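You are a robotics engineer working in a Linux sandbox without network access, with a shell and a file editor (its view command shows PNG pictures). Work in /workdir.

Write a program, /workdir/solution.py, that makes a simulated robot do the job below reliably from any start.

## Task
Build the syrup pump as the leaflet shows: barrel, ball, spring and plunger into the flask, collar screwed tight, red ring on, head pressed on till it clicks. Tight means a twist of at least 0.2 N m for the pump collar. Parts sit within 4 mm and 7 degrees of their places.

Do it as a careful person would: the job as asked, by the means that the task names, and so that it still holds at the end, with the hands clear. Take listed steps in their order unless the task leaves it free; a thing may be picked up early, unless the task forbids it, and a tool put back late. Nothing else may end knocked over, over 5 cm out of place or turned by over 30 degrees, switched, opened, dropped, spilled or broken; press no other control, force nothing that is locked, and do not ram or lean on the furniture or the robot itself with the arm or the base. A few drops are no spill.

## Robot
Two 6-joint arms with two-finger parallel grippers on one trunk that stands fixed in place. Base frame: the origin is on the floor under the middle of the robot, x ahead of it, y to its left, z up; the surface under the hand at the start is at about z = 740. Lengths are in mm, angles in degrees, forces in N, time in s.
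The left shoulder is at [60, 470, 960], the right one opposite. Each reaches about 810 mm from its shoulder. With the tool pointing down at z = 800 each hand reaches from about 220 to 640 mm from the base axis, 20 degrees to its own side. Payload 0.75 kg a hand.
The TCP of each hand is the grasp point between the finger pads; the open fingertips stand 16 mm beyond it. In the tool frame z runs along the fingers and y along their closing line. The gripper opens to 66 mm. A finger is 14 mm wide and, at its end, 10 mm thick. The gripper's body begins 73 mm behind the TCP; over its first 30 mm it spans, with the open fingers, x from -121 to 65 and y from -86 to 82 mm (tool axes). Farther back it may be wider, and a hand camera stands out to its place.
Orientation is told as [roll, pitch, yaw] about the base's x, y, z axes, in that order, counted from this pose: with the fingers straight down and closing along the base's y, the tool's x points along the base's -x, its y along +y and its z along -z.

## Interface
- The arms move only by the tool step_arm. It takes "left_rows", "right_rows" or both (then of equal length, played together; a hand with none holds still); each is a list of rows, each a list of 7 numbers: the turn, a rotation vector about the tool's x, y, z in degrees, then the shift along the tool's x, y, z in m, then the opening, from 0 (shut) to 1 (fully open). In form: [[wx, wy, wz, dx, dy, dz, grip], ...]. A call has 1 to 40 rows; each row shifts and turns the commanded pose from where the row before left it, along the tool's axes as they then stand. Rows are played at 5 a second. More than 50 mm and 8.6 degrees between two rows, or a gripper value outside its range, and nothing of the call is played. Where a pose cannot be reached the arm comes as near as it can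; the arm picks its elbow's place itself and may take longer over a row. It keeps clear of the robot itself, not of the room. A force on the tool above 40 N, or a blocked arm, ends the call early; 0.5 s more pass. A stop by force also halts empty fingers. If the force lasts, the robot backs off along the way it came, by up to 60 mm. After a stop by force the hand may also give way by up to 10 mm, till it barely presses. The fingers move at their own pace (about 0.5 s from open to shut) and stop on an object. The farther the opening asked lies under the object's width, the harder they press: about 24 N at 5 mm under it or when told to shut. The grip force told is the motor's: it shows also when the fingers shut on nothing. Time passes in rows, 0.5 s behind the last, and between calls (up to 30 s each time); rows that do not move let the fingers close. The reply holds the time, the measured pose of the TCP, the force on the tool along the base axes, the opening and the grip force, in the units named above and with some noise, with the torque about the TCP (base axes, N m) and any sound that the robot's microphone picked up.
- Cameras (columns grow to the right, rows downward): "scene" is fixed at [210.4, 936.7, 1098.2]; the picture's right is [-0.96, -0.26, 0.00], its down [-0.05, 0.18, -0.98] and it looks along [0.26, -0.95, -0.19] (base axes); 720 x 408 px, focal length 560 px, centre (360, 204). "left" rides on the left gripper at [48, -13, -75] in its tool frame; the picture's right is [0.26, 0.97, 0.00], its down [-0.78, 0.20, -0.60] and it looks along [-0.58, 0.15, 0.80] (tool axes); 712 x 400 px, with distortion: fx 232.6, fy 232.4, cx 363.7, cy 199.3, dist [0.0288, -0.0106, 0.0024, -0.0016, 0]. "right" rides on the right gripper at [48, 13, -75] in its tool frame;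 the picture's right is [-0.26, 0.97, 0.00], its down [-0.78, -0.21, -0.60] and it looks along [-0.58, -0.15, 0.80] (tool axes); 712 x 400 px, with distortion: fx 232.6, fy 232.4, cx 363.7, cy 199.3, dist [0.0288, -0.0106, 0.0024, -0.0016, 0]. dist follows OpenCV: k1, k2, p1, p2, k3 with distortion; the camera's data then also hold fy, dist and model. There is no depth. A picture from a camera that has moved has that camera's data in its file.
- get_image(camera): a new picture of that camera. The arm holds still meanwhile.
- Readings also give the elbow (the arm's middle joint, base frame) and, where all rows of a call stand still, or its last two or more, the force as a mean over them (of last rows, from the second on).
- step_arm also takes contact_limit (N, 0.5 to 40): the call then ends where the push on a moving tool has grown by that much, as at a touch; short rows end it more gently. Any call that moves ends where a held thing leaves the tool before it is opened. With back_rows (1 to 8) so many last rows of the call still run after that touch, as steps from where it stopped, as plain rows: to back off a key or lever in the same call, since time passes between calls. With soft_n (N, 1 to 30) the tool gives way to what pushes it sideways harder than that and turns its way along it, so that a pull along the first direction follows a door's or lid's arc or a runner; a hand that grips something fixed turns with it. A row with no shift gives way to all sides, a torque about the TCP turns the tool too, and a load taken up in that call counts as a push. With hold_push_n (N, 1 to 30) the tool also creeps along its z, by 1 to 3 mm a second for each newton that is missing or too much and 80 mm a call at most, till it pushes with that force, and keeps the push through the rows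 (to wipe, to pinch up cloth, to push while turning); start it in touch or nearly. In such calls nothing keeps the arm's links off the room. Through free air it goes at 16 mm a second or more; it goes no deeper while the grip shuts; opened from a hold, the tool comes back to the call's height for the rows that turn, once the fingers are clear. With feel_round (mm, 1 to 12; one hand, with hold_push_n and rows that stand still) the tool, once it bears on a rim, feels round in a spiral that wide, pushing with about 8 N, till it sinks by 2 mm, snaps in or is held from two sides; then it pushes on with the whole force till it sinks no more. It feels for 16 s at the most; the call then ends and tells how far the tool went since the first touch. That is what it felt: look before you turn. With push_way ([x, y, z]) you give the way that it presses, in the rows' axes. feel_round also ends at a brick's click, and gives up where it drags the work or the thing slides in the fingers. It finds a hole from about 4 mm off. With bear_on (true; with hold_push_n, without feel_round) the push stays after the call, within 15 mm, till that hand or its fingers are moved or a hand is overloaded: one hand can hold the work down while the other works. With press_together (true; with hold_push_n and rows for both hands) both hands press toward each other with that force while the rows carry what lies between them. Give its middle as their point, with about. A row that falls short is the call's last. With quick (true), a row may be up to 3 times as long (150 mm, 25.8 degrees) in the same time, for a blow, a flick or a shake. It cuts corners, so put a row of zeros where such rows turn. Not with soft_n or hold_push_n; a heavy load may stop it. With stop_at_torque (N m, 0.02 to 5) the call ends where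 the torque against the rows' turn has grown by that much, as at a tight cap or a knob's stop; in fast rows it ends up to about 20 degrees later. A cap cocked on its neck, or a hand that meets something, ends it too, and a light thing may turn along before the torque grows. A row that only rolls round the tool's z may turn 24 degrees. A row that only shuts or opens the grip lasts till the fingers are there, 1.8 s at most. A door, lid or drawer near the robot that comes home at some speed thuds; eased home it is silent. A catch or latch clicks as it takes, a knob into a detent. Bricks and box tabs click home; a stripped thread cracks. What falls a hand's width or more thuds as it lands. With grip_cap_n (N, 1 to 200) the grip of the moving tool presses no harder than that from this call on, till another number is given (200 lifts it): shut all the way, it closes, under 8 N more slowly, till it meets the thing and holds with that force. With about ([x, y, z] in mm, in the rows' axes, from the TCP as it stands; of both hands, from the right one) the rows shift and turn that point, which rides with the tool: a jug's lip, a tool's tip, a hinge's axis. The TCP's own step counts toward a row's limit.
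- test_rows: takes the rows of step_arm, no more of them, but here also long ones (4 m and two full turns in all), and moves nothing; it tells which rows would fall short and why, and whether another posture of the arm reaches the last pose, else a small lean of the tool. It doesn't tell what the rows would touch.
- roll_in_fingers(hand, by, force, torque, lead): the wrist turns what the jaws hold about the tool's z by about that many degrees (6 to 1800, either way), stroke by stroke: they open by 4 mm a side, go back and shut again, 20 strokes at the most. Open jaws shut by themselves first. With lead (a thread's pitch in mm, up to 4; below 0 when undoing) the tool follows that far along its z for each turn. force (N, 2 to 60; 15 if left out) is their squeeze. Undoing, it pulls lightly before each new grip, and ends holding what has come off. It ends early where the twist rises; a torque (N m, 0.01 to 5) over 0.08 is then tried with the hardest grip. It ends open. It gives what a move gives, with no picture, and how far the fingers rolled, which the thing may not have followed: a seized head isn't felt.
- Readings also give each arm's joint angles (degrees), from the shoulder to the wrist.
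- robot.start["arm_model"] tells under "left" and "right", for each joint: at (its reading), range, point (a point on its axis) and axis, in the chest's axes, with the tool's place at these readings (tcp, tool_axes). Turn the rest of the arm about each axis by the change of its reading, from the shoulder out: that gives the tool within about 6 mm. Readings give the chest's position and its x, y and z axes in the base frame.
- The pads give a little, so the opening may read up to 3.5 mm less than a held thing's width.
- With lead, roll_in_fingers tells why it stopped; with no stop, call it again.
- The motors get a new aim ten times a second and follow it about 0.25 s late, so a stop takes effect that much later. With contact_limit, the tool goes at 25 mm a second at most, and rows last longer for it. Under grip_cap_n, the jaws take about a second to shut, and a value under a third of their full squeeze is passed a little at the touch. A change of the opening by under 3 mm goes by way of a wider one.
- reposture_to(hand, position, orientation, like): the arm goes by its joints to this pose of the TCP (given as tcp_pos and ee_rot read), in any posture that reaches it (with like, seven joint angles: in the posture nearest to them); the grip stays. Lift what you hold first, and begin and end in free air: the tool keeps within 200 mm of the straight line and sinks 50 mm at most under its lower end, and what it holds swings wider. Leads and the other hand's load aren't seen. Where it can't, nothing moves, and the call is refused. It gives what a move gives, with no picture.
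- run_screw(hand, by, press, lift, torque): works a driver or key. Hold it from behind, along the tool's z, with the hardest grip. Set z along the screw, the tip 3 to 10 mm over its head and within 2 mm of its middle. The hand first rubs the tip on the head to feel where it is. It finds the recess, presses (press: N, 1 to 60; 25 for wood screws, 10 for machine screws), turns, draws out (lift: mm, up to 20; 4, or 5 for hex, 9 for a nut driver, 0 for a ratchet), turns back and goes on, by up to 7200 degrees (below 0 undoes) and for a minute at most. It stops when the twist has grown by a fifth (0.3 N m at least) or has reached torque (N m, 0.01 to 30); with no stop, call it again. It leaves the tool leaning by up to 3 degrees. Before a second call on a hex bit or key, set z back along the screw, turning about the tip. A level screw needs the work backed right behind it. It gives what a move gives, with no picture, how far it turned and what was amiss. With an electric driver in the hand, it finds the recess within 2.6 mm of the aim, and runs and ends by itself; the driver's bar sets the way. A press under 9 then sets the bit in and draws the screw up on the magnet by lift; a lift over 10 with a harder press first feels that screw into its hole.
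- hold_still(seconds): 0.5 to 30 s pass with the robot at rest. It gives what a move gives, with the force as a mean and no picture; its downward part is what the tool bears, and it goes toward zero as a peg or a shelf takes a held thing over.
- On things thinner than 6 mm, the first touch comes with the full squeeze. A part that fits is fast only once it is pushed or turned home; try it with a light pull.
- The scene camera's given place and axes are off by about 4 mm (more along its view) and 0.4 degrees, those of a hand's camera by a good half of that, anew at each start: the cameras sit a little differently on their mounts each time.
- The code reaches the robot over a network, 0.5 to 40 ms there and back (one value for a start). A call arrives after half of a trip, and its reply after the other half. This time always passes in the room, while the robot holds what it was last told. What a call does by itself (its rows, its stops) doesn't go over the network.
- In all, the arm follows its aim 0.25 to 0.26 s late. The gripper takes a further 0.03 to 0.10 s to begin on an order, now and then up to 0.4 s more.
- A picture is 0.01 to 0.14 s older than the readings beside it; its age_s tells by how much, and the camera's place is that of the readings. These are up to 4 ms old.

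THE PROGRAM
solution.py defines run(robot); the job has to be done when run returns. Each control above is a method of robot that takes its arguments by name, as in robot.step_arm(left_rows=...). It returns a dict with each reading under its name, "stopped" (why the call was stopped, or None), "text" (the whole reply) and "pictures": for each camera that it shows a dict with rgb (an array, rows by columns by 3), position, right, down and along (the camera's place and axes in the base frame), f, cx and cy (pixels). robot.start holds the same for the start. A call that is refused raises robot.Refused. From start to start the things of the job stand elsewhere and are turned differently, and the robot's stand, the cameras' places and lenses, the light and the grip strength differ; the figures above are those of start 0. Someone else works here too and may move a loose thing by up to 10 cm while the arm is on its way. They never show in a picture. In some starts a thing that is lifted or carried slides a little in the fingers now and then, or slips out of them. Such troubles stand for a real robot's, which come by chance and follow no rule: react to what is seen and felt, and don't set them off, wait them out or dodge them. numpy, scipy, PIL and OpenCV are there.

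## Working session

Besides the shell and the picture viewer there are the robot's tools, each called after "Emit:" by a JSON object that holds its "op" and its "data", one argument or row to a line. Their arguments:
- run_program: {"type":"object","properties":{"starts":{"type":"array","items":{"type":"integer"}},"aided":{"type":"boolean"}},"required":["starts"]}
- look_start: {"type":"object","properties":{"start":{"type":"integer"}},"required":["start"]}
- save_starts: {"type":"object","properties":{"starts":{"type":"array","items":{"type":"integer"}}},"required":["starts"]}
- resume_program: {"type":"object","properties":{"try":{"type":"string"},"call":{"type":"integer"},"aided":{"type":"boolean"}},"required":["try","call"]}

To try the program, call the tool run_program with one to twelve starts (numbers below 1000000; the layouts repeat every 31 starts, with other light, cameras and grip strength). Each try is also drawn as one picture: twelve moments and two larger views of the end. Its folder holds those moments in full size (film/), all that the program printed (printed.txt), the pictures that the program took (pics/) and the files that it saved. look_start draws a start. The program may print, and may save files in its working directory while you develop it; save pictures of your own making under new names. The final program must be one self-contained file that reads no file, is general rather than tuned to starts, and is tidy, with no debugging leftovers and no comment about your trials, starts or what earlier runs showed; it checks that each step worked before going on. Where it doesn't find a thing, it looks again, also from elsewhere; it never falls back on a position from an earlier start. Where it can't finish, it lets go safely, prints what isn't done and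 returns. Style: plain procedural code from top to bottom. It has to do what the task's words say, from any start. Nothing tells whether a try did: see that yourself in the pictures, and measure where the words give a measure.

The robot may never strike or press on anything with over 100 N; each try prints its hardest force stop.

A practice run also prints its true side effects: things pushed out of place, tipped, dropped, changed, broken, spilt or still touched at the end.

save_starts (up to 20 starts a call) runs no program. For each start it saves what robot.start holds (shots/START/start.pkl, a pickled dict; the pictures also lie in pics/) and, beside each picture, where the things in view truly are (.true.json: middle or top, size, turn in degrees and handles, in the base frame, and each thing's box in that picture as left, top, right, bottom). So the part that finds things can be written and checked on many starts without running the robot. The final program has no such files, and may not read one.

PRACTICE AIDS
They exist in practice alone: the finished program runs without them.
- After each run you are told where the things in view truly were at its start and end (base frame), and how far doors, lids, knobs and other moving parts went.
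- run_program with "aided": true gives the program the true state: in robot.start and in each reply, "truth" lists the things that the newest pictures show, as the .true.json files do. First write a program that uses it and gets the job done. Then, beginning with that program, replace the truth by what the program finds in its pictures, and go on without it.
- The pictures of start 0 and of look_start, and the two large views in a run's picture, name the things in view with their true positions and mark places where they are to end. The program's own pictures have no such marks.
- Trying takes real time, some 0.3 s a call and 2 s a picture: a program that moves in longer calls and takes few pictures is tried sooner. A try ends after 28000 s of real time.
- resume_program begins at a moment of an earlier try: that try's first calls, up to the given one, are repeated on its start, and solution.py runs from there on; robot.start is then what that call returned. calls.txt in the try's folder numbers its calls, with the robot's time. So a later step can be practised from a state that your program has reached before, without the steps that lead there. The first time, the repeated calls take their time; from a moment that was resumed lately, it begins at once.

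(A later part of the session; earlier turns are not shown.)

```bash
cd /workdir; cat src/55_travel.py src/60_grasp.py
```

```text
# ---------------------------------------------------------------- getting about

PARK = np.array([18.0, -12.0, 112.0, 0.0, 81.0, 18.0])
REST = np.array([0.0, -18.0, 106.0, 0.0, 92.0, 0.0])


def reachable(hand, pose, margin=0.0):
    """The readings for this pose, or None where the arm can't take it."""
    q = joints_for(hand, *pose)
    return q if joint_margin(q) > margin else None


def posture_cost(q):
    """Low for readings that are far from the joints' limits."""
    return max(14 - joint_margin(q), 0) / 6 + abs(q[3]) / 150 + abs(q[5]) / 150


def load_of(hand):
    """Points, in the tool's axes, on what the hand holds."""
    arm = STATE[hand]
    return surface_points(solids_of(arm["holds"], arm["in_hand"]), 12) if arm["holds"] else None


def is_clear(hand, path, width, solids, load=None, things=6.0, table=4.0):
    for q in path:
        if joint_margin(q) < -3:
            return False
        to_things, to_table = arm_gaps(hand, q, width, solids, load)
        if to_things < things or to_table < table:
            return False
    return True


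def plan_way(hand, start, goal, width, solids, load):
    """The stops of a move by the joints that keeps clear of everything, or None."""
    def leg(a, b, wide):
        path = joint_path(hand, a, b, 14)
        places = np.array([forward(hand, q)[0] for q in path])
        margins = np.min([0.3 * np.linalg.norm(places - place, axis=1) + gap for place, gap in ends], 0)
        return all(is_clear(hand, [q], width, solids, load, margin, margin)
                   for q, margin in zip(path, np.minimum(margins, wide)))

    def lifted(q, wide):
        place, axes = forward(hand, q)
        stops = [q + k * np.array([0, -1, bend, 0, 0, 0]) for bend in (0, 0.7, -0.7) for k in (3, 7, 13, 22, 34)]
        stops += [inverse(hand, place + length * way, axes) for length in (35, 80) for way in (UP, -axes[:, 2])]
        return [q] + [stop for stop in stops if leg(q, stop, wide)]

    ends = [(forward(hand, q)[0], min(*arm_gaps(hand, q, width, solids, load), 12) - 4) for q in (start, goal)]
    for wide in (22, 9) if ends[1][1] > -3 else ():
        if leg(start, goal, wide):
            return [goal]
        outs, backs = lifted(start, wide), lifted(goal, wide)
        for i, j in sorted(np.ndindex(len(outs), len(backs)),
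                           key=lambda pair: abs(outs[pair[0]] - start).sum() + abs(backs[pair[1]] - goal).sum()):
            if leg(outs[i], backs[j], wide):
                return [outs[i]] * (i > 0) + [backs[j]] + [goal] * (j > 0)
    return None


def travel(hand, goal):
    """Takes the arm through free air to these readings."""
    arm = STATE[hand]
    if arm["rows"] > 70:
        renew_command(hand)
    stops = plan_way(hand, arm["q"], goal, arm["width"], standing_solids(), load_of(hand))
    if stops is None:
        raise Trouble(f"the {hand} arm finds no clear way")
    legs = zip([arm["q"]] + stops, stops)
    stopped = follow(hand, [q for a, b in legs for q in joint_path(hand, a, b, 25 if arm["holds"] else 35)])
    if not stopped and abs(arm["q"] - goal).max() > 3:
        lose_command(hand)
        stopped = "it fell short"
    if stopped:
        raise Trouble(f"the {hand} arm was stopped on its way: {stopped}")


def park(hand):
    if abs(STATE[hand]["q"] - PARK).max() > 3:
        travel(hand, PARK)


def way_out(hand, tool, width, solids, load=None):
    """The straight shift that best takes the hand from this pose into free air, after the room it has on the way."""
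    level = unit(np.cross(UP, tool[1][:, 1]))
    ways = [UP, -tool[1][:, 2]] + [unit(rise * UP + side * level) for rise in (2, 0.8, 0.2) for side in (-1, 1)]
    found = []
    for rank, way in enumerate(ways):
        room = 4.0
        for length in range(7, 100, 7):
            q = reachable(hand, moved(tool, length * way), -1)
            if q is None:
                break
            gap = min(arm_gaps(hand, q, width, solids, load))
            room = min(room, gap)
            if length > 30 and gap > 12:
                found.append((room - 0.05 * rank, length * way))
                break
        if found and found[-1][0] > 3.5:
            break
    return best_of(found)[0] if found else (-1.0, 15 * UP)


def back_off(hand):
    """Takes the hand straight out from among the things."""
    arm, tool = STATE[hand], tool_pose(hand)
    solids, load = standing_solids(), load_of(hand)
    if min(arm_gaps(hand, arm["q"], arm["width"], solids, load)) < 12:
        move_straight(hand, moved(tool, way_out(hand, tool, arm["width"], solids, load)[1]), 5)


def reach_in(hand, tool, width):
    """Brings the open fingers straight in to this pose."""
    arm = STATE[hand]
    shift = way_out(hand, tool, width, standing_solids())[1]
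    if arm["grip"] > width:
        set_grip(hand, width)
    travel(hand, joints_for(hand, *moved(tool, shift)))
    if arm["grip"] < width:
        set_grip(hand, width)
    move_straight(hand, moved(tool, 9 * unit(shift)), 5)
    settle(hand, moved(tool, 9 * unit(shift)), level=1.5, height=4, tries=4)
    move_straight(hand, tool, 2)
    if np.linalg.norm(settle(hand, tool, level=1.5, height=1.8)) > 4.5:
        raise Trouble(f"something is in the way of the {hand} hand")


def two_looks(hand, tool, solids, blockers):
    """Two views of the solids from near this pose of the tool, as full and as far apart as can be."""
    arm, blank = STATE[hand], blank_view(hand)
    middle = np.mean([carry(pose, (0, 0, profile[:, 1].max())) for profile, pose in solids], 0)
    stands = []
    for shift in np.vstack([radius * circle(12) + lift * UP for radius, lift in ((38, 0), (34, 24), (16, 10), (45, 60))]):
        q = reachable(hand, moved(tool, shift), 1)
        if q is not None and is_clear(hand, [q], arm["width"], standing_solids(), load_of(hand), 8, 8):
            view = dict(blank, pose=camera_pose(hand, q))
            stands.append((len(edges_seen(view, solids, blockers)[0]), q, view["pose"][0] - middle))
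    if not stands:
        raise Trouble(f"the {hand} hand has no room to look")
    most = best_of(stands)[0][0] + 1
    pairs = [((min(a[0], b[0]) + 0.3 * (a[0] + b[0])) / most + angle_between(a[2], b[2]) / 35, a[1], b[1])
             for a in stands for b in stands]
    views = []
    for q in sorted(best_of(pairs)[0][1:], key=lambda q: -forward(hand, q)[0][2]):
        travel(hand, q)
        views.append(look(hand))
    return views


def look_from(hand, eye, target):
    """A view of the target with the camera at eye, or None if the arm can't get there."""
    arm, blank = STATE[hand], blank_view(hand)
    camera, options = blank["pose"][0], []
    for angle in range(0, 360, 15):
        for tilt in (-35, -20, 0, 20, 40):
            axes = about_z(angle) @ about_y(180 - tilt)
            way = unit(target - eye) @ axes
            aside = angle_between(way, (0, 0, 55) - camera)
            q = reachable(hand, (eye - axes @ camera, axes), 2) if aside < 22 else None
            if q is not None and sample(blank["free"], project(blank, camera + 200 * way)) > 0.99:
                options.append((aside / 10 + posture_cost(q) + abs(q - arm["q"]).max() / 100, q))
    for _, q in cheapest_first(options):
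        if is_clear(hand, [q], arm["width"], standing_solids(), load_of(hand), 12, 12) \
                and plan_way(hand, arm["q"], q, arm["width"], standing_solids(), load_of(hand)):
            travel(hand, q)
            return look(hand)
    return None


# ---------------------------------------------------------------- choosing grips

# Where on its axis a part may be pinched: the height, its width there and what speaks against it.
PINCHES = {"barrel": ((108, 23.5, 0), (122, 23.5, 0.5), (88, 23.5, 1), (48, 8, 3), (25, 8, 5)),
           "ball": ((6, 12, 0),), "spring": ((22, 15.2, 0), (8, 15.2, 0.3), (15, 15.2, 1.5)),
           "plunger": ((60, 10, 0), (42, 10, 2)), "collar": ((10, 43, 0),), "ring": ((6.5, 22, 0),),
           "head": ((22, 32, 0), (6, 22, 2))}
PAD = np.array([3.0, 0.0, 9.0])

# Heights of a part's lower end over the flask's foot: where it belongs, where it first meets the pump,
# and the span in which it may be let go.
SEAT = {"barrel": 15, "ball": 86, "spring": 99, "plunger": 129, "collar": 136, "ring": 156.3, "head": 190}
ENTRY = {"barrel": 150, "ball": 153, "spring": 153, "plunger": 153, "collar": 203.3, "ring": 203.3, "head": 203.3}
LET_GO = {"barrel": (25, 71), "ball": (151, 161), "spring": (135, 147), "plunger": (131, 141), "collar": (143, 145),
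          "ring": (159, 189), "head": (194, 198)}

# The ways to set a part down: which of its own directions points down, and what speaks against it.
SET_DOWN = {"barrel": [((1, 0, -0.065), 0)], "ball": [((0, 0, -1), 0)], "spring": [((0, 0, -1), 0), ((1, 0, 0), 3)],
            "plunger": [((0, 0, -1), 0), ((1, 0, 0.055), 5)], "collar": [((0, 0, -1), 0), ((1, 0, 0), 7)],
            "ring": [((0, 0, -1), 0), ((1, 0, 0), 7)],
            "head": [((0, 0, -1), 0), ((0.2, 0.96, -0.2), 6), ((0.2, -0.96, -0.2), 6), ((0, 0, 1), 25),
                     ((-0.7, 0.7, -0.25), 12), ((-0.7, -0.7, -0.25), 12)]}
BOTH_REACH = np.array([345.0, 20.0, 0.0])


def resting(name, down, angle):
    """The part's pose with its middle over the origin, lying on a floor at height zero."""
    axes = about_z(angle) @ frame_on(-np.array(down, float)).T
    place = -HEIGHT[name] / 2 * axes[:, 2]
    return np.r_[place[:2], -(SURFACE[name] @ axes[2]).min()], axes


def on_pump(height, angle=0.0):
    return STATE["things"]["flask"][0] + height * UP, about_z(angle)


def pump_solids(but=()):
    """The flask and what shows of the parts already on it."""
    return [solid for name in ["flask"] + STATE["built"] if name in STATE["things"] and name not in but
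            for solid in solids_of(name, STATE["things"][name])]


def tool_for(pose, in_hand):
    """The tool's pose that gives the held part this pose."""
    axes = pose[1] @ in_hand[1].T
    return pose[0] - axes @ in_hand[0], axes


def lean_of(in_hand):
    """The angle from the fingers to the held part's axis: 0 as when taken from straight above,
    more than 0 with the camera on the upper side."""
    axis = in_hand[1][:, 2]
    return np.degrees(np.arctan2(axis[0], -axis[2]))


def ways_held(name, in_hand):
    """The poses in the hand that come to the same for this part; a round part's x points away from the hand."""
    if name == "head":
        return [in_hand]
    ways, axis = [], in_hand[1][:, 2]
    if name == "ball":
        uprights = [about_y(-lean) @ -UP for lean in (0, -12, 12, -24, 24)]
    else:
        uprights = [axis, -axis] if name in ("spring", "ring") else [axis]
    for z in uprights:
        x = unit(np.cross([0, 1, 0], z))
        x = x if x[2] >= 0 else -x
        ways.append((middle_of(name, in_hand) - HEIGHT[name] / 2 * z, np.column_stack([x, np.cross(z, x), z])))
    return ways


def let_go_height(name, in_hand, width):
    """How low the part can be brought before the fingers come too near the pump; None if that is too high."""
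    points, radii = (np.concatenate(part) for part in zip(*[hand_points("left", width + more) for more in (0, 12)]))
    for height in np.arange(LET_GO[name][0], LET_GO[name][1] + 1, 2):
        if gap_to(pump_solids(), carry(tool_for(on_pump(height), in_hand), points), radii, 3) > 1.8:
            return height
    return None


def way_onto_pump(name, in_hand, width, margin):
    """How the left hand best brings the part on: (cost, pose in the hand, heading, height to let go), or None."""
    options = []
    for way in ways_held(name, in_hand):
        height = let_go_height(name, way, width) if -52 < lean_of(way) < 125 else None
        for angle in range(0, 360, 15) if height else ():
            path = [reachable("left", tool_for(on_pump(z, angle), way), margin) for z in (height, ENTRY[name] + 16)]
            if path[0] is not None and path[1] is not None and abs(path[0] - path[1]).max() < 60:
                cost = max(map(posture_cost, path)) + (abs(lean_of(way)) / 25 if name != "barrel" else 0)
                options.append((cost, way, angle, height, path))
    others = standing_solids(but=["flask", name] + STATE["built"])
    for *plan, path in cheapest_first(options)[:20]:
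        if is_clear("left", path, width + 12, others, None, 2 + margin, 2 + margin) \
                and is_clear("left", path, width + 12, pump_solids(), None, 1, 1):
            return plan
    return None


def ways_down(name, in_hand):
    """The ways to set the held part down, each as (cost, pose in the hand, which of its directions points down)."""
    ways = []
    for way in ways_held(name, in_hand):
        for down, cost in SET_DOWN[name]:
            tool = tool_for(resting(name, down, 0), way)
            tilt, points = angle_between(tool[1][:, 2], -UP), carry(tool, hand_points("left", 40)[0])
            if tilt < 56 and points[:, 2].min() > -4 and points[2 * len(FINGER_POINTS):, 2].min() > 5:
                ways.append((cost + tilt / 15 + 6 * abs(tool[1][2, 1]), way, down))
    return ways


def grip_options(hand, name, pose, pinch):
    """Tool poses within reach that would pinch the part across its axis, each after its cost."""
    height, width, against = pinch
    axis, centre = pose[1][:, 2], carry(pose, (0, 0, height))
    level = unit(np.cross(UP, axis) + 1e-6 * heading(bearing(centre - shoulder(hand)) + 90))
    tips = np.vstack([on_finger(FINGER_POINTS[:18], width + 9, side) for side in (-1, 1)])
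    options = []
    for around in range(0, 360, 10):
        across = turn(around * axis) @ level
        if abs(across[2]) > 0.55:
            continue
        down = unit(across[2] * across - UP)
        for tilt in range(-60, 61, 5):
            along = turn(tilt * across) @ down
            axes = np.column_stack([np.cross(across, along), across, along])
            place = centre - axes @ PAD
            short = max(1.5 - floor_distance(carry((place, axes), tips)).min(), 0) / -along[2]
            q = reachable(hand, (place - short * along, axes)) if short < 5.6 else None
            if q is not None:
                cost = against + abs(tilt) / 12 + 8 * abs(across[2]) + short / 3 + posture_cost(q)
                options.append((cost, (place - short * along, axes)))
    return options


def grip_gap(hand, name, pose, tool, width, opening):
    """The room that a grip, and the way straight in to it, leave to other things; 0 if it can't be done."""
    others, own = standing_solids(but=(name,)), solids_of(name, pose)

    def room(stops):
        least = np.inf
        for shift, apart in stops:
            q = reachable(hand, moved(tool, shift), -1)
            if q is None:
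                return 0
            to_things, to_table = arm_gaps(hand, q, apart, others)
            points, radii = arm_points(hand, q, apart)
            least = min(least, to_things, 2 * (floor_distance(points) - radii)[2 * len(FINGER_POINTS):].min(),
                        past_board_edge(points[points[:, 2] < BOARD_Z + 1]).min(initial=30))
            if least < 1.5 or to_table < 1 or gap_to(own, points, radii, 4) < min((apart - width) / 2 - 1, 2):
                return 0
        return least

    at_part = room([(0, opening), (0, width)])
    return at_part and min(at_part, max(room([(length * way, opening) for length in (12, 24, 40)])
                                        for way in (UP, -tool[1][:, 2])))


def cost_onward(hand, name, in_hand, width, detour):
    """What it still takes to get a part held like this onto the pump; detour is the cost of setting it down first."""
    plan = way_onto_pump(name, in_hand, width, 5) if hand == "left" else None
    return plan[0] if plan else detour + min([way[0] for way in ways_down(name, in_hand)], default=np.inf)


def choose_grip(name, pose, detour, like=None):
    """The best grip on the part, or None. With like, an earlier choice, one near to that is preferred."""
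    options = []
    for hand in HANDS if detour < np.inf else ("left",):
        for pinch in PINCHES[name]:
            for cost, tool in grip_options(hand, name, pose, pinch):
                if like:
                    cost += 2 * (hand != like["hand"]) + min(np.linalg.norm(turn_of(tool[1].T @ like["tool"][1])) / 12, 2)
                options.append((cost + (detour if hand == "right" else 0), cost, hand, tool, pinch))
    best, onward = {"cost": np.inf}, {}
    for least, cost, hand, tool, (height, width, _) in cheapest_first(options):
        if least >= best["cost"]:
            break
        in_hand = relative(tool, pose)
        key = hand, height, round(lean_of(in_hand) / 5), round(in_hand[1][1, 0] * 4) * (name == "head")
        if key not in onward:
            onward[key] = cost_onward(hand, name, in_hand, width, detour)
        for opening, narrow in ((width + 9, 2), (min(width + 16, FULL_OPEN), 0)):
            gap = grip_gap(hand, name, pose, tool, width, opening) if cost + onward[key] < best["cost"] else 0
            if not gap:
                break
            total = cost + onward[key] + narrow + max(14 - gap, 0) / 2.5 + 2 * max(4 - gap, 0)
            if total < best["cost"]:
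                best = {"cost": total, "hand": hand, "tool": tool, "pinch": (height, width), "opening": opening, "gap": gap}
    return best if best["cost"] < np.inf else None


def push_from(name, way, length):
    """The hand and the tool's pose from which shut fingers can best shove the part this way, or None."""
    pose, others, options = STATE["things"][name], standing_solids(but=(name,)), []
    centre = carry(pose, (0, 0, PINCHES[name][0][0]))
    for hand, tilt, angle in [(hand, tilt, angle) for hand in HANDS for tilt in range(0, 57, 14) for angle in range(0, 360, 30)]:
        axes = about_z(bearing(centre - shoulder(hand))) @ about_y(180 - tilt) @ about_z(angle)
        points = hand_points(hand, 0)[0] @ axes.T
        place = np.r_[centre[:2], floor_under(centre) + 3] - points[points[:, 2].argmin()]
        while gap_to(solids_of(name, pose), place + points) < 7:
            place = place - 3 * way
        path = [reachable(hand, (place + share * (length + 7) * way, axes)) for share in (0, 0.33, 0.67, 1)]
        if all(q is not None for q in path) and is_clear(hand, path, 0, others, None, 3, 2):
            options.append((tilt / 15 + posture_cost(path[0]) + 2 * abs(way @ axes[:, 1]), hand, (place, axes)))
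    return next(((hand, tool) for _, hand, tool in cheapest_first(options)
                 if way_out(hand, tool, 0, standing_solids())[0] > 2), None)


def choose_shove(name, detour):
    """How to shove a part that can't be gripped to where it can: the hand, the tool's first pose and the shift."""
    pose, others, options = STATE["things"][name], standing_solids(but=(name,)), []
    points = carry(pose, SURFACE[name][::10])
    for length in (30, 55):
        for way in circle(12):
            swept = np.vstack([points + share * length * way for share in (0.33, 0.67, 1)])
            free = min(gap_to(others, swept), leaflet_distance(swept).min(), floor_distance(swept).min() + 2) > 0
            push = free and swept[:, 0].min() > TABLE_FRONT + 20 and push_from(name, way, length)
            grip = push and choose_grip(name, moved(pose, length * way), detour)
            if grip:
                options.append((grip["cost"], *push, length * way))
        if options:
            return cheapest_first(options)[0][1:]
    raise Trouble(f"there is no way to get at the {name}")


def free_spots():
    """Places on the table and the board with room round them, each after its cost."""
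    spots = BOTH_REACH + shifts_within((105, 165, 0), 15) + [30, 0, 0]
    spots[:, 2] = floor_under(spots)
    room = np.min([distance_to(solid, spots + 5 * UP) for solid in standing_solids()], 0)
    costs = np.linalg.norm((spots - BOTH_REACH)[:, :2], axis=1) / 50 + np.maximum(75 - room, 0) / 12
    return cheapest_first([(cost, spot) for cost, spot in zip(costs, spots) if abs(past_board_edge(spot)) > 18])


def choose_place(hand):
    """Where the hand best sets its part down for the left hand to take: (the part's pose, its pose in the hand)."""
    arm = STATE[hand]
    name, width, spots, options = arm["holds"], arm["pinch"][1], free_spots()[:60], []
    for cost, way, down in ways_down(name, arm["in_hand"]):
        for angle in range(0, 360, 20):
            rest = resting(name, down, angle)
            for more, spot in spots:
                q = reachable(hand, tool_for(moved(rest, spot), way), 2)
                if q is not None:
                    options.append((cost + more + posture_cost(q), moved(rest, spot), way, down))
    found = []
    for cost, pose, way, down in cheapest_first(options):
        if found and cost + 3 > cheapest_first(found)[0][0]:
            break
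        tried = [other for _, other, _, side in found if side == down]
        if len(tried) > 4 or any(np.linalg.norm(pose[0] - other[0]) < 40 and np.trace(pose[1].T @ other[1]) > 2 for other in tried):
            continue
        points, tool = carry(pose, SURFACE[name][::20]), tool_for(pose, way)
        edge = past_board_edge(points)
        if (edge.max() < -5 or edge.min() > 12) and gap_to(standing_solids(), points) > 20 \
                and grip_gap(hand, name, moved(pose, 5 * UP), moved(tool, 5 * UP), width, width + 12) > 6:
            grip = choose_grip(name, pose, np.inf)
            found.append((cost + (grip["cost"] if grip else 30), pose, way, down))
    if not found:
        raise Trouble(f"there is no place to set the {name} down")
    return cheapest_first(found)[0][1:3]
```

```bash
cd /workdir; cat src/65_find.py src/66_search.py
```

```text
# ---------------------------------------------------------------- finding things

SEARCH_CENTRE, SEARCH_REACH = np.array([485.0, -10.0, 0.0]), np.array([275.0, 440.0, 0.0])
CELL = 2.0

# The ways in which a part may lie: which of its own directions points down, and how many headings are tried.
RESTS = {"barrel": [((1, 0, -0.065), 48)], "ball": [((0, 0, -1), 1)],
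         "spring": [((0, 0, -1), 1), ((1, 0, 0), 15)], "plunger": [((1, 0, 0.055), 36)],
         "collar": [((0, 0, -1), 1), ((0, 0, 1), 1), ((1, 0, 0), 9)], "ring": [((0, 0, -1), 1), ((1, 0, 0), 9)],
         "head": [((0, 0, -1), 24), ((0, 0, 1), 24), ((0.2, 0.96, -0.2), 24), ((0.2, -0.96, -0.2), 24)]}
LIKELY = 0.22


def on_sheet(across, up):
    return np.multiply.outer(across, [0, 1, 0]) + np.multiply.outer(up, LEAFLET_SLOPE)


def find_leaflet(views):
    """Finds the leaflet by its drawing of the pump from above, and its heading by its ruled lines."""
    x, y, _ = circle(20).T
    round_about = np.vstack([on_sheet(-y, x)] * 2)
    middle = on_sheet(-100, 56)
    disc = np.vstack([on_sheet(radius * x, radius * y) for radius in (31, 13.5)])
    spot, shifts = np.array([620, 90, TABLE_Z + middle[2]]), shifts_within((180, 330, 0), 3)
    scores = np.concatenate([agreement(views, lambda view: (spot + disc, round_about), some, 2)
                             for some in np.array_split(shifts, 20)])
    if scores.max() < 0.22:
        return None
    across, up = np.meshgrid(np.arange(-190, 200, 10), [7, 16, 103, 190, 277, 308])
    points = np.vstack([disc + middle, on_sheet(across.ravel(), up.ravel())])
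    tangents = np.vstack([round_about, on_sheet(np.ones(up.size), np.zeros(up.size))])
    spot, shifts, tries = spot + shifts[scores.argmax()], shifts_within((6, 6, 0), 2), []
    for angle in np.arange(-20, 21):
        pose = spot - about_z(angle) @ middle, about_z(angle)
        scores = agreement(views, lambda view: (carry(pose, points), tangents @ pose[1].T), shifts, 2)
        tries.append((scores.max(), moved(pose, shifts[scores.argmax()])))
    return best_of(tries)[0][1]


def upright_places(name, views, centre, reach):
    """The few places at which the pictures best show the edges of this thing standing upright."""
    found = []
    for tile in shifts_within(reach + 40, 80) + [*centre[:2], TABLE_Z]:
        score, shift = best_shift(views, solids_of(name, (tile, np.eye(3))), shifts_within((40, 40, 0), 5), 3.5)
        found.append((score, tile + shift))
    return [place for _, place in best_of(found, 6)]


def find_flask(views, centre, reach):
    """The place at which the pictures show the flask, or None."""
    tries = []
    for place in upright_places("flask", views, centre, reach):
        score, shift = best_shift(views, solids_of("flask", (place, np.eye(3))), shifts_within((9, 9, 0), 1.5), 1.2)
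        tries.append((score, place + shift))
    score, place = best_of(tries)[0]
    return place if score > 0.2 else None


def open_to_table(view, name):
    """1 where neither the fingers, the leaflet's drawings nor things other than this part are in the way."""
    mask = np.ones_like(free_of_fingers(view))
    sheet = on_sheet(*(grid.ravel() for grid in np.meshgrid(np.linspace(-210, 210, 9), np.linspace(22, 308, 7))))
    blot_out(mask, view, carry(STATE["leaflet"], sheet), view["pose"])
    blot_out_solids(mask, view, standing_solids(but=(name,)), view["pose"])
    return free_of_fingers(view) * (cv2.erode(mask, np.ones((9, 9))) if name == "spring" else mask)


def seen_from_above(name, views, picture_of, grid, share=0.5):
    """What the pictures agree on at each point of the grid, and how many of them show it."""
    values, count = [], 0
    for view in views:
        pixels = project(view, grid)
        shown = sample(open_to_table(view, name), pixels) > 0.99
        values.append(np.where(shown[..., None], sample(picture_of(view), pixels).reshape(grid.shape[:-1] + (-1,)), 99))
        count = count + shown
    values = np.array(values)
    values.sort(0)
    rank = np.maximum(count - 1, 0)[None, ..., None] * share
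    fused = sum(np.take_along_axis(values, near(rank).astype(int), 0)[0] for near in (np.floor, np.ceil)) / 2
    return np.where(count[..., None] > 0, fused, 1).astype(np.float32), count


def fine_pattern(view):
    """How strongly each spot of the picture is patterned in two directions."""
    across, down = (slope.mean(2) for slope in slopes_of(view))
    xx, yy, xy = (blur(product, 2.5) for product in (across * across, down * down, across * down))
    return np.sqrt(np.maximum((xx + yy) / 2 - np.hypot((xx - yy) / 2, xy), 0))


def clues(name, views, grid):
    """From 0 to 1, how much each point of the grid looks like this part."""
    taken = (leaflet_distance(grid.reshape(-1, 3)) < 0).reshape(grid.shape[:2]).astype(np.uint8)
    for solid in standing_solids(but=(name,)):
        fill_hull(taken, (surface_points([solid], 4) - grid[0, 0])[:, 1::-1] / CELL, 1)
    if name == "spring":
        pattern, count = seen_from_above(name, views, fine_pattern, grid, 0.4)
        clue, taken = 1.6 * pattern[..., 0] / (pattern[..., 0] + 0.012) - 0.3, cv2.dilate(taken, np.ones((5, 5)))
    else:
        colours, count = seen_from_above(name, views, whitened, grid)
        red, green, blue = np.moveaxis(colours, -1, 0)
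        if name == "ring":
            clue = ((red - green) / (red + green + 0.1) - 0.15) / 0.2
        elif name == "ball":
            clue = ((blue - red) / (blue + red + 0.1) - 0.2) / 0.2
        elif name in ("collar", "head"):
            clue = (0.42 - colours.max(-1)) / 0.12
        else:
            disc = cv2.getStructuringElement(cv2.MORPH_ELLIPSE, (17, 17))
            lighter = np.min([cv2.morphologyEx(blur(red + lift * (past_board_edge(grid) < 0), 0.8), cv2.MORPH_TOPHAT, disc)
                              for lift in (0, 0.38)], 0)
            clue = 1.4 * lighter / (lighter + 0.1) - 0.1
    return (np.clip(clue, 0, 1) * np.minimum(count / min(len(views), 2), 1) * (taken == 0)).astype(np.float32)


def footprint(name, pose):
    """A filter that answers to the part's shape from above."""
    cells = np.round(carry(pose, SURFACE[name])[:, :2] / CELL).astype(int)
    half = abs(cells).max() + 6
    inside = np.zeros((2 * half + 1,) * 2, np.uint8)
    inside[tuple((cells + half).T)] = 1
    rim = cv2.dilate(inside, np.ones((11, 11))) - cv2.dilate(inside, np.ones((5, 5)))
    return (inside / inside.sum() - 0.6 * rim / rim.sum()).astype(np.float32)


def rests_of(name):
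    return [resting(name, down, 360 * k / count) for down, count in RESTS[name] for k in range(count)]


def is_ruled_out(name, pose):
    """Whether two close looks have already missed the part at this place."""
    return sum(other == name and np.linalg.norm(place - middle_of(name, pose)) < 20 for other, place in STATE["ruled_out"]) > 1


def candidates(name, views, centre, reach):
    """Poses at which the part may lie, each after how well it answers to the clues."""
    grid = (shifts_within(reach, CELL) + [*centre[:2], 0]).reshape(2 * int(reach[0] / CELL) + 1, -1, 3)
    grid[..., 2] = floor_under(grid)
    found, maps = [], {}
    for pose in rests_of(name):
        height = 5 * round(middle_of(name, pose)[2] / 5)
        if height not in maps:
            maps[height] = clues(name, views, grid + height * UP)
        answer = cv2.filter2D(maps[height], -1, footprint(name, pose), borderType=cv2.BORDER_CONSTANT)
        apart = int(HEIGHT[name] / 6) + 6
        for _ in range(4):
            i, j = np.unravel_index(answer.argmax(), answer.shape)
            found.append((float(answer[i, j]), moved(pose, grid[i, j])))
            answer[max(i - apart, 0):i + apart + 1, max(j - apart, 0):j + apart + 1] = -1
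    kept = []
    for answer, pose in best_of(found, 400):
        alike = sum(np.linalg.norm(other[0] - pose[0]) < 25 and other[1][2] @ pose[1][2] > 0.9 for _, other in kept)
        if answer > 0.15 and alike < 2 and len(kept) < 60 and not is_ruled_out(name, pose):
            kept.append((answer, pose))
    if name == "plunger":
        kept += [(0.6, (np.r_[place[:2], floor_under(place)], np.eye(3)))
                 for place in upright_places(name, views, centre, reach)]
    return kept


def variations(name, pose):
    """Other ways in which the part may lie at the same place."""
    middle = middle_of(name, pose)
    poses = [moved(rest, np.r_[middle[:2], floor_under(middle)]) for rest in rests_of(name)]
    if abs(past_board_edge(middle)) < 25 and name not in ("ball", "spring"):
        poses += [nudged(pose, np.r_[0, 0, 0, tilt * heading(angle)], HEIGHT[name] / 2)
                  for tilt in ((5,) if name == "barrel" else (18, 36)) for angle in range(0, 360, 45)]
    return poses


def clearest(name, pose, views, count=6):
    """The views that show most of the part."""
    points = carry(pose, SURFACE[name][::len(SURFACE[name]) // 40])
    shown = [sample(free_of_fingers(view), project(view, points)).sum() / np.linalg.norm(view["pose"][0] - pose[0])
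             * (1 - 0.9 * hidden_by(solids_of("flask", STATE["things"]["flask"])[0], points, view["pose"][0]).mean())
             for view in views]
    return [views[k] for k in np.argsort(shown)[::-1][:count] if shown[k] > 0]


def likeness(name, pose, views, blockers):
    """How well the pictures bear out the part at this pose; over LIKELY they do."""
    score = best_shift(views, solids_of(name, pose), np.zeros((1, 3)), 1.2, blockers)[0]
    return 1.4 * score if name == "spring" else score


def refine(name, pose, views):
    """Fits a loose part to the pictures. Returns its likeness and its pose."""
    blockers = standing_solids(but=(name,))
    if name == "spring":
        pose = moved(pose, best_shift(views, solids_of(name, pose), shifts_within((2, 2, 1), 1), 1.2, blockers)[1])
        spread, reaches = [1, 1, 1, 0.5, 0.5, 6], (2, 1.5)
    else:
        spread, reaches = [5, 5, 3] + [0.01 if name == "ball" else 12] * 3, (4, 3, 3, 2, 1.5)
    x, _, _ = fit_pose(views, lambda x: solids_of(name, nudged(pose, x, HEIGHT[name] / 2)), spread, reaches, None, blockers, 0.6)
    pose = nudged(pose, x, HEIGHT[name] / 2)
    return likeness(name, pose, views, blockers), pose


def best_fit(name, guesses, views, slack=6, sigma=2):
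    """Tries guesses (credit, pose) against the pictures. Returns the best as (likeness + credit, credit, pose)."""
    blockers, tried = standing_solids(but=(name,)), []
    for credit, pose in guesses:
        chosen = clearest(name, pose, views)
        if chosen and gap_to(blockers[len(HOLDERS):], middle_of(name, pose)[None]) > 2:
            score, shift = best_shift(chosen, solids_of(name, pose), shifts_within((slack, slack, 2), 2), sigma, blockers)
            tried.append((score + credit, credit, moved(pose, shift), chosen))
    fits = [(-1, 0, None)]
    for _, credit, pose, chosen in best_of(tried, 4):
        score, pose = refine(name, pose, chosen)
        fits.append((score + credit, credit, pose))
    return best_of(fits)[0]


def find_part(name, views, centre, reach):
    """The pose at which the pictures show this part, or None."""
    guesses = [(0.3 * answer, pose) for answer, pose in candidates(name, views, centre, reach)]
    score, credit, pose = best_fit(name, guesses, views)
    if pose is not None:
        others = best_fit(name, [(credit, other) for other in variations(name, pose)], views, 8)
        score, credit, pose = best_of([(score, credit, pose), others])[0]
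    return pose if score > (0.26 if name == "spring" else 0.38) else None


# ---------------------------------------------------------------- looking round

LOOKOUTS = {"left": [[70, -3, 121, -42, 52, 99], [55, 32, 59, 8, 95, 40], [63, 36, 50, 0, 80, 60],
                     [54, 45, 39, -15, 71, 28], [42, 3, 110, 43, 49, -58], [2, 6, 107, 46, 63, -73],
                     [22, -2, 105, 8, 71, -84], [40, 5, 106, -27, 45, -24]],
            "right": [[60, -25, 134, -40, 62, 18], [36, 16, 91, 17, 52, 76], [57, 33, 63, -24, 82, 91],
                      [57, 51, 31, -25, 78, 61], [46, 41, 37, 3, 98, 7], [42, 29, 67, -16, 106, -69],
                      [25, 6, 109, 52, 41, -45], [22, 4, 107, 31, 39, -20]]}
OTHER_LOOKOUTS = ([7, -9, 0, 0, 0, 0], [-7, -9, 0, 0, 0, 0])


def tour(hand, offset):
    """Views of the table from the hand's lookouts, with this offset to the joints."""
    arm, views = STATE[hand], []
    if not arm["holds"]:
        set_grip(hand, 0)
    for q in np.add(LOOKOUTS[hand], offset, dtype=float):
        if is_clear(hand, [q], arm["width"], standing_solids(), load_of(hand), 15, 15):
            travel(hand, q)
            views.append(look(hand))
    return views


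def survey(offset):
    views = []
    for hand in HANDS:
        park(OTHER[hand])
        views += tour(hand, offset)
    park("right")
    return views


def views_round(place, radius, height):
    """Views of a place from those sides that the nearer arm can reach."""
    hand = min(HANDS, key=lambda hand: np.linalg.norm(place - shoulder(hand)))
    park(OTHER[hand])
    set_grip(hand, FULL_OPEN)
    inward = bearing(shoulder(hand) - place)
    views = [look_from(hand, place + radius * heading(inward + angle) + height * UP, place)
             for angle in (-150, -95, -35, 35, 95, 150)]
    return [view for view in views if view]


def on_floor(name, pose):
    """The pose made upright if it nearly is, and set on the floor if it is near to it."""
    axis = pose[1][:, 2]
    upright = UP if axis[2] > 0 else -UP
    if angle_between(axis, upright) < 7:
        pose = nudged(pose, np.r_[0, 0, 0, np.degrees(np.cross(axis, upright))], HEIGHT[name] / 2)
    gap = floor_distance(carry(pose, SURFACE[name])).min()
    return moved(pose, -gap * UP) if gap < 20 else pose


def first_look():
    """Calibrates arms and cameras, and finds the board, the leaflet, the flask and the parts."""
    views, open_fingers = [], {hand: [make_view(hand, STATE[hand]["first picture"])] for hand in HANDS}
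    for hand in HANDS:
        park(hand)
        renew_command(hand)
    for hand in HANDS:
        views += tour(hand, 0)
        for width in (30, FULL_OPEN):
            set_grip(hand, width)
            open_fingers[hand].append(look(hand))
        calibrate_mount(hand, open_fingers[hand])
        park(hand)
    for offset in (None,) + OTHER_LOOKOUTS:
        views += survey(offset) if offset else []
        if calibrate_joints(views):
            STATE["leaflet"], flask = find_leaflet(views), find_flask(views, SEARCH_CENTRE, SEARCH_REACH)
            if STATE["leaflet"] is not None and flask is not None:
                break
    else:
        raise Hopeless("the board, the leaflet or the flask is not to be seen")
    STATE["things"]["flask"] = flask, np.eye(3)
    for name in ("ring", "ball", "collar", "head", "barrel", "plunger", "spring"):
        pose = find_part(name, views, SEARCH_CENTRE, SEARCH_REACH)
        if pose is not None:
            STATE["things"][name] = on_floor(name, pose)


def search(name):
    """Looks for a part round the place where it was last, then all over the table, then behind the flask."""
    near = np.array([135.0, 135.0, 0.0])
    for where in ("last place", 0, "flask", *OTHER_LOOKOUTS):
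        if where == "last place" and name not in STATE["last place"]:
            continue
        if where in ("last place", "flask"):
            centre = STATE["last place"][name] if where == "last place" else STATE["things"]["flask"][0]
            centre = np.r_[centre[:2], TABLE_Z]
            views, reach = views_round(centre, 120, 250), near
        else:
            views, centre, reach = survey(where), SEARCH_CENTRE, SEARCH_REACH + [30, 60, 0]
        pose = find_part(name, views, centre, reach) if views else None
        if pose is not None:
            STATE["things"][name] = on_floor(name, pose)
            return
    raise Hopeless(f"the {name} is not to be found")


def lose_sight_of(name, place):
    STATE["things"].pop(name, None)
    STATE["last place"][name] = place


def shift_pump(shift):
    for name in ["flask"] + STATE["built"] + STATE["unchecked"]:
        if name in STATE["things"]:
            STATE["things"][name] = moved(STATE["things"][name], shift)


def sight_part(name, views):
    """Fits a loose part and its neighbours to close views. Returns the part's pose as these views have it."""
    things = STATE["things"]
    guesses = [(0.03, things[name])] + [(0, pose) for pose in variations(name, things[name])]
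    score, credit, pose = best_fit(name, guesses, views, 14, 3.5)
    if score - credit < LIKELY:
        STATE["ruled_out"].append((name, middle_of(name, things[name])))
        lose_sight_of(name, middle_of(name, things[name]))
        raise Trouble(f"the {name} is not where it was")
    things[name] = on_floor(name, pose)
    for other in set(things) - {name, "flask", *STATE["built"]}:
        if gap_to(solids_of(other, things[other]), carry(pose, SURFACE[name][::20]), 0, 50) < 50:
            score, _, fitted = best_fit(other, [(0, things[other])], views, 6, 3.5)
            if score > 1.5 * LIKELY:
                things[other] = on_floor(other, fitted)
    if gap_to(pump_solids(), carry(pose, SURFACE[name][::20]), 0, 50) < 50:
        score, shift = best_shift(views, pump_solids(), shifts_within((6, 6, 0), 1), 2, toll=0.005)
        if score > LIKELY:
            shift_pump(shift)
    return moved(things[name], middle_of(name, pose) - middle_of(name, things[name]))


def sight_load(hand, views):
    """Fits the held part's pose in the hand to these views."""
    arm = STATE[hand]
    name, height = arm["holds"], arm["pinch"][0]
    own = [{**{key: view[key] for key in ("hand", "rgb", "width", "lens")}, "pose": camera_in_tool(hand), "load": [],
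            "white": table_colour(view)} for view in views]
    tries = []
    for lean in (0,) if name in ("ball", "spring") else range(-24, 25, 3):
        pose = nudged(arm["in_hand"], [0, 0, 0, 0, lean, 0], height)
        score, shift = best_shift(own, solids_of(name, pose), shifts_within((10, 0, 10), 1), 2.5, toll=0.006)
        tries.append((score - 0.002 * abs(lean), moved(pose, shift)))
    pose = best_of(tries)[0][1]
    spread = {"ball": [1.5, 0.7, 1.5, 0.01, 0.01, 0.01], "spring": [0.2, 0.2, 0.2, 0.01, 0.01, 0.01]}.get(name, [1.5, 0.7, 1.5, 1, 3, 1])
    x = fit_pose(own, lambda x: solids_of(name, nudged(pose, x, height)), spread, (4, 3, 2, 1.5), looseness=0.1)[0]
    arm["in_hand"] = nudged(pose, x, height)
    for view in views:
        view["load"] = solids_of(name, arm["in_hand"])
        del view["free"]
    return likeness(name, arm["in_hand"], own, ())


def sight_pump(views):
    """Moves the pump to where these views show its top, and finds how its stem leans. Returns whether they show it."""
    things = STATE["things"]
    loose = [solid for name in STATE["unchecked"] for solid in solids_of(name, things[name])]
    shift = best_shift(views, pump_solids(), shifts_within((14, 14, 4), 2), 3.5, loose, 0.002)[1]
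    top = [(profile, moved(pose, shift)) for profile, pose in pump_solids(but=("flask",)) or pump_solids()]
    hiding = [(profile, moved(pose, shift)) for profile, pose in loose + pump_solids()[:bool(STATE["built"])]]
    x = fit_pose(views, lambda x: [(profile, moved(pose, x)) for profile, pose in top], [2, 2, 2], (5, 3, 2, 1.5, 1.5),
                 None, hiding, 0.1)[0]
    if best_shift(views, [(profile, moved(pose, x)) for profile, pose in top], np.zeros((1, 3)), 1.2, hiding)[0] < 0.16:
        return False
    shift_pump(shift + x)
    if "plunger" in STATE["built"] and "head" not in things.keys() & {*STATE["built"], *STATE["unchecked"]}:
        stem = things["plunger"]
        x = fit_pose(views, lambda x: solids_of("plunger", nudged(stem, np.r_[x, 0], 0)), [0.5, 0.5, 1, 2, 2],
                     (4, 3, 2, 1.5), None, standing_solids(but=("plunger",)), 0.1)[0]
        things["plunger"] = nudged(stem, np.r_[x, 0], 0)
    return True


def look_at_pump(tool):
    """Has two looks at the pump from near this pose of the left hand; seeks the pump anew if it isn't there."""
    things = STATE["things"]
    wanted = [name for name in STATE["built"] + STATE["unchecked"] if name in things] or ["flask"]
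    views = two_looks("left", tool, [solid for name in wanted for solid in solids_of(name, things[name])],
                      standing_solids(but=wanted))
    if STATE["left"]["holds"]:
        sight_load("left", views)
    if sight_pump(views):
        return views
    STATE["label"] = None
    for offset in OTHER_LOOKOUTS:
        place = find_flask(survey(offset), SEARCH_CENTRE, SEARCH_REACH)
        if place is not None:
            shift_pump(place - things["flask"][0])
            raise Trouble("the flask was not where it had been")
    raise Hopeless("the flask is not to be found")


def sight_on_pump(name, views):
    """Fits a part that should be on the pump. Returns whether the views show it, and its pose."""
    blockers, tries = standing_solids(but=(name,)), []
    for height in np.arange(SEAT[name] + 9, ENTRY[name] + 12, 24):
        for angle in range(0, 360, 10 if name == "head" else 360):
            guess = on_pump(height, angle)
            if name != "spring" or height > 130:
                score, shift = best_shift(views, solids_of(name, guess), shifts_within((3, 3, 12), 1.5), 3, blockers, 0.002)
                tries.append((score, moved(guess, shift)))
    score, pose = best_of([refine(name, pose, views) for _, pose in best_of(tries, 2)])[0]
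    return score > LIKELY, pose


def shows_in_bore(name, view):
    """Whether a view straight down the barrel shows the blue of the ball, or the bright top coil of the spring."""
    mouth, picture = on_pump(ENTRY[name]), blur(whitened(view), 0.7)
    if name == "ball":
        outside = np.ones(picture.shape[:2], np.float32)
        blot_out(outside, view, carry(mouth, 12 * circle(16)), view["pose"])
        return ((picture[..., 2] > 1.6 * picture[..., 0] + 0.02) & (outside == 0)).sum() > 30
    return True


def is_in_bore(name):
    mouth = on_pump(ENTRY[name])[0]
    views = (look_from("left", mouth + height * UP, mouth) for height in (110, 135, 160))
    return any(shows_in_bore(name, view) for view in views if view)


def label_votes(view):
    """For each heading round the flask, how much this view speaks for (above 0) or against the label's brown band."""
    flask = STATE["things"]["flask"]
    flask = moved(flask, best_shift([view], solids_of("flask", flask), shifts_within((6, 6, 0), 0.5), 1.5, toll=0.004)[1])
    points = carry(flask, 47.5 * circle(360) + np.arange(68, 90, 3)[:, None, None] * UP)
    pixels = project(view, points)
    red, _, blue = np.moveaxis(sample(blur(whitened(view), 0.7), pixels), -1, 0)
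    brown = np.clip((((red - blue) / (red + blue + 0.05)).max(0) - 0.17) / 0.08, -1, 1)
    facing = (unit(view["pose"][0] - points[3]) * circle(360)).sum(1)
    return brown * np.maximum(facing - 0.15, 0) * (sample(free_of_fingers(view), pixels) > 0.99).all(0)


def find_label():
    """The heading of the flask's label."""
    middle = on_pump(78)[0]
    set_grip("left", FULL_OPEN)
    votes, side = np.zeros(360), bearing(shoulder("left") - middle)
    for _ in range(7):
        eyes = [middle + radius * heading(side + aside) + height * UP
                for aside in (0, 20, -20, 40, -40, 60, -60, 85, -85) for radius, height in ((170, 150), (130, 170), (100, 190))]
        view = next(filter(None, (look_from("left", eye, middle) for eye in eyes)), None)
        if view:
            votes += label_votes(view)
        within = 89 * ndimage.uniform_filter1d(votes, 89, mode="wrap")
        label = (within + 0.01 * ndimage.gaussian_filter1d(within, 30, mode="wrap")).argmax()
        if within[label] > 5 and abs(wrap(label - side)) < 15:
            return label
        side = label
    raise Trouble("the label is not to be seen")
```

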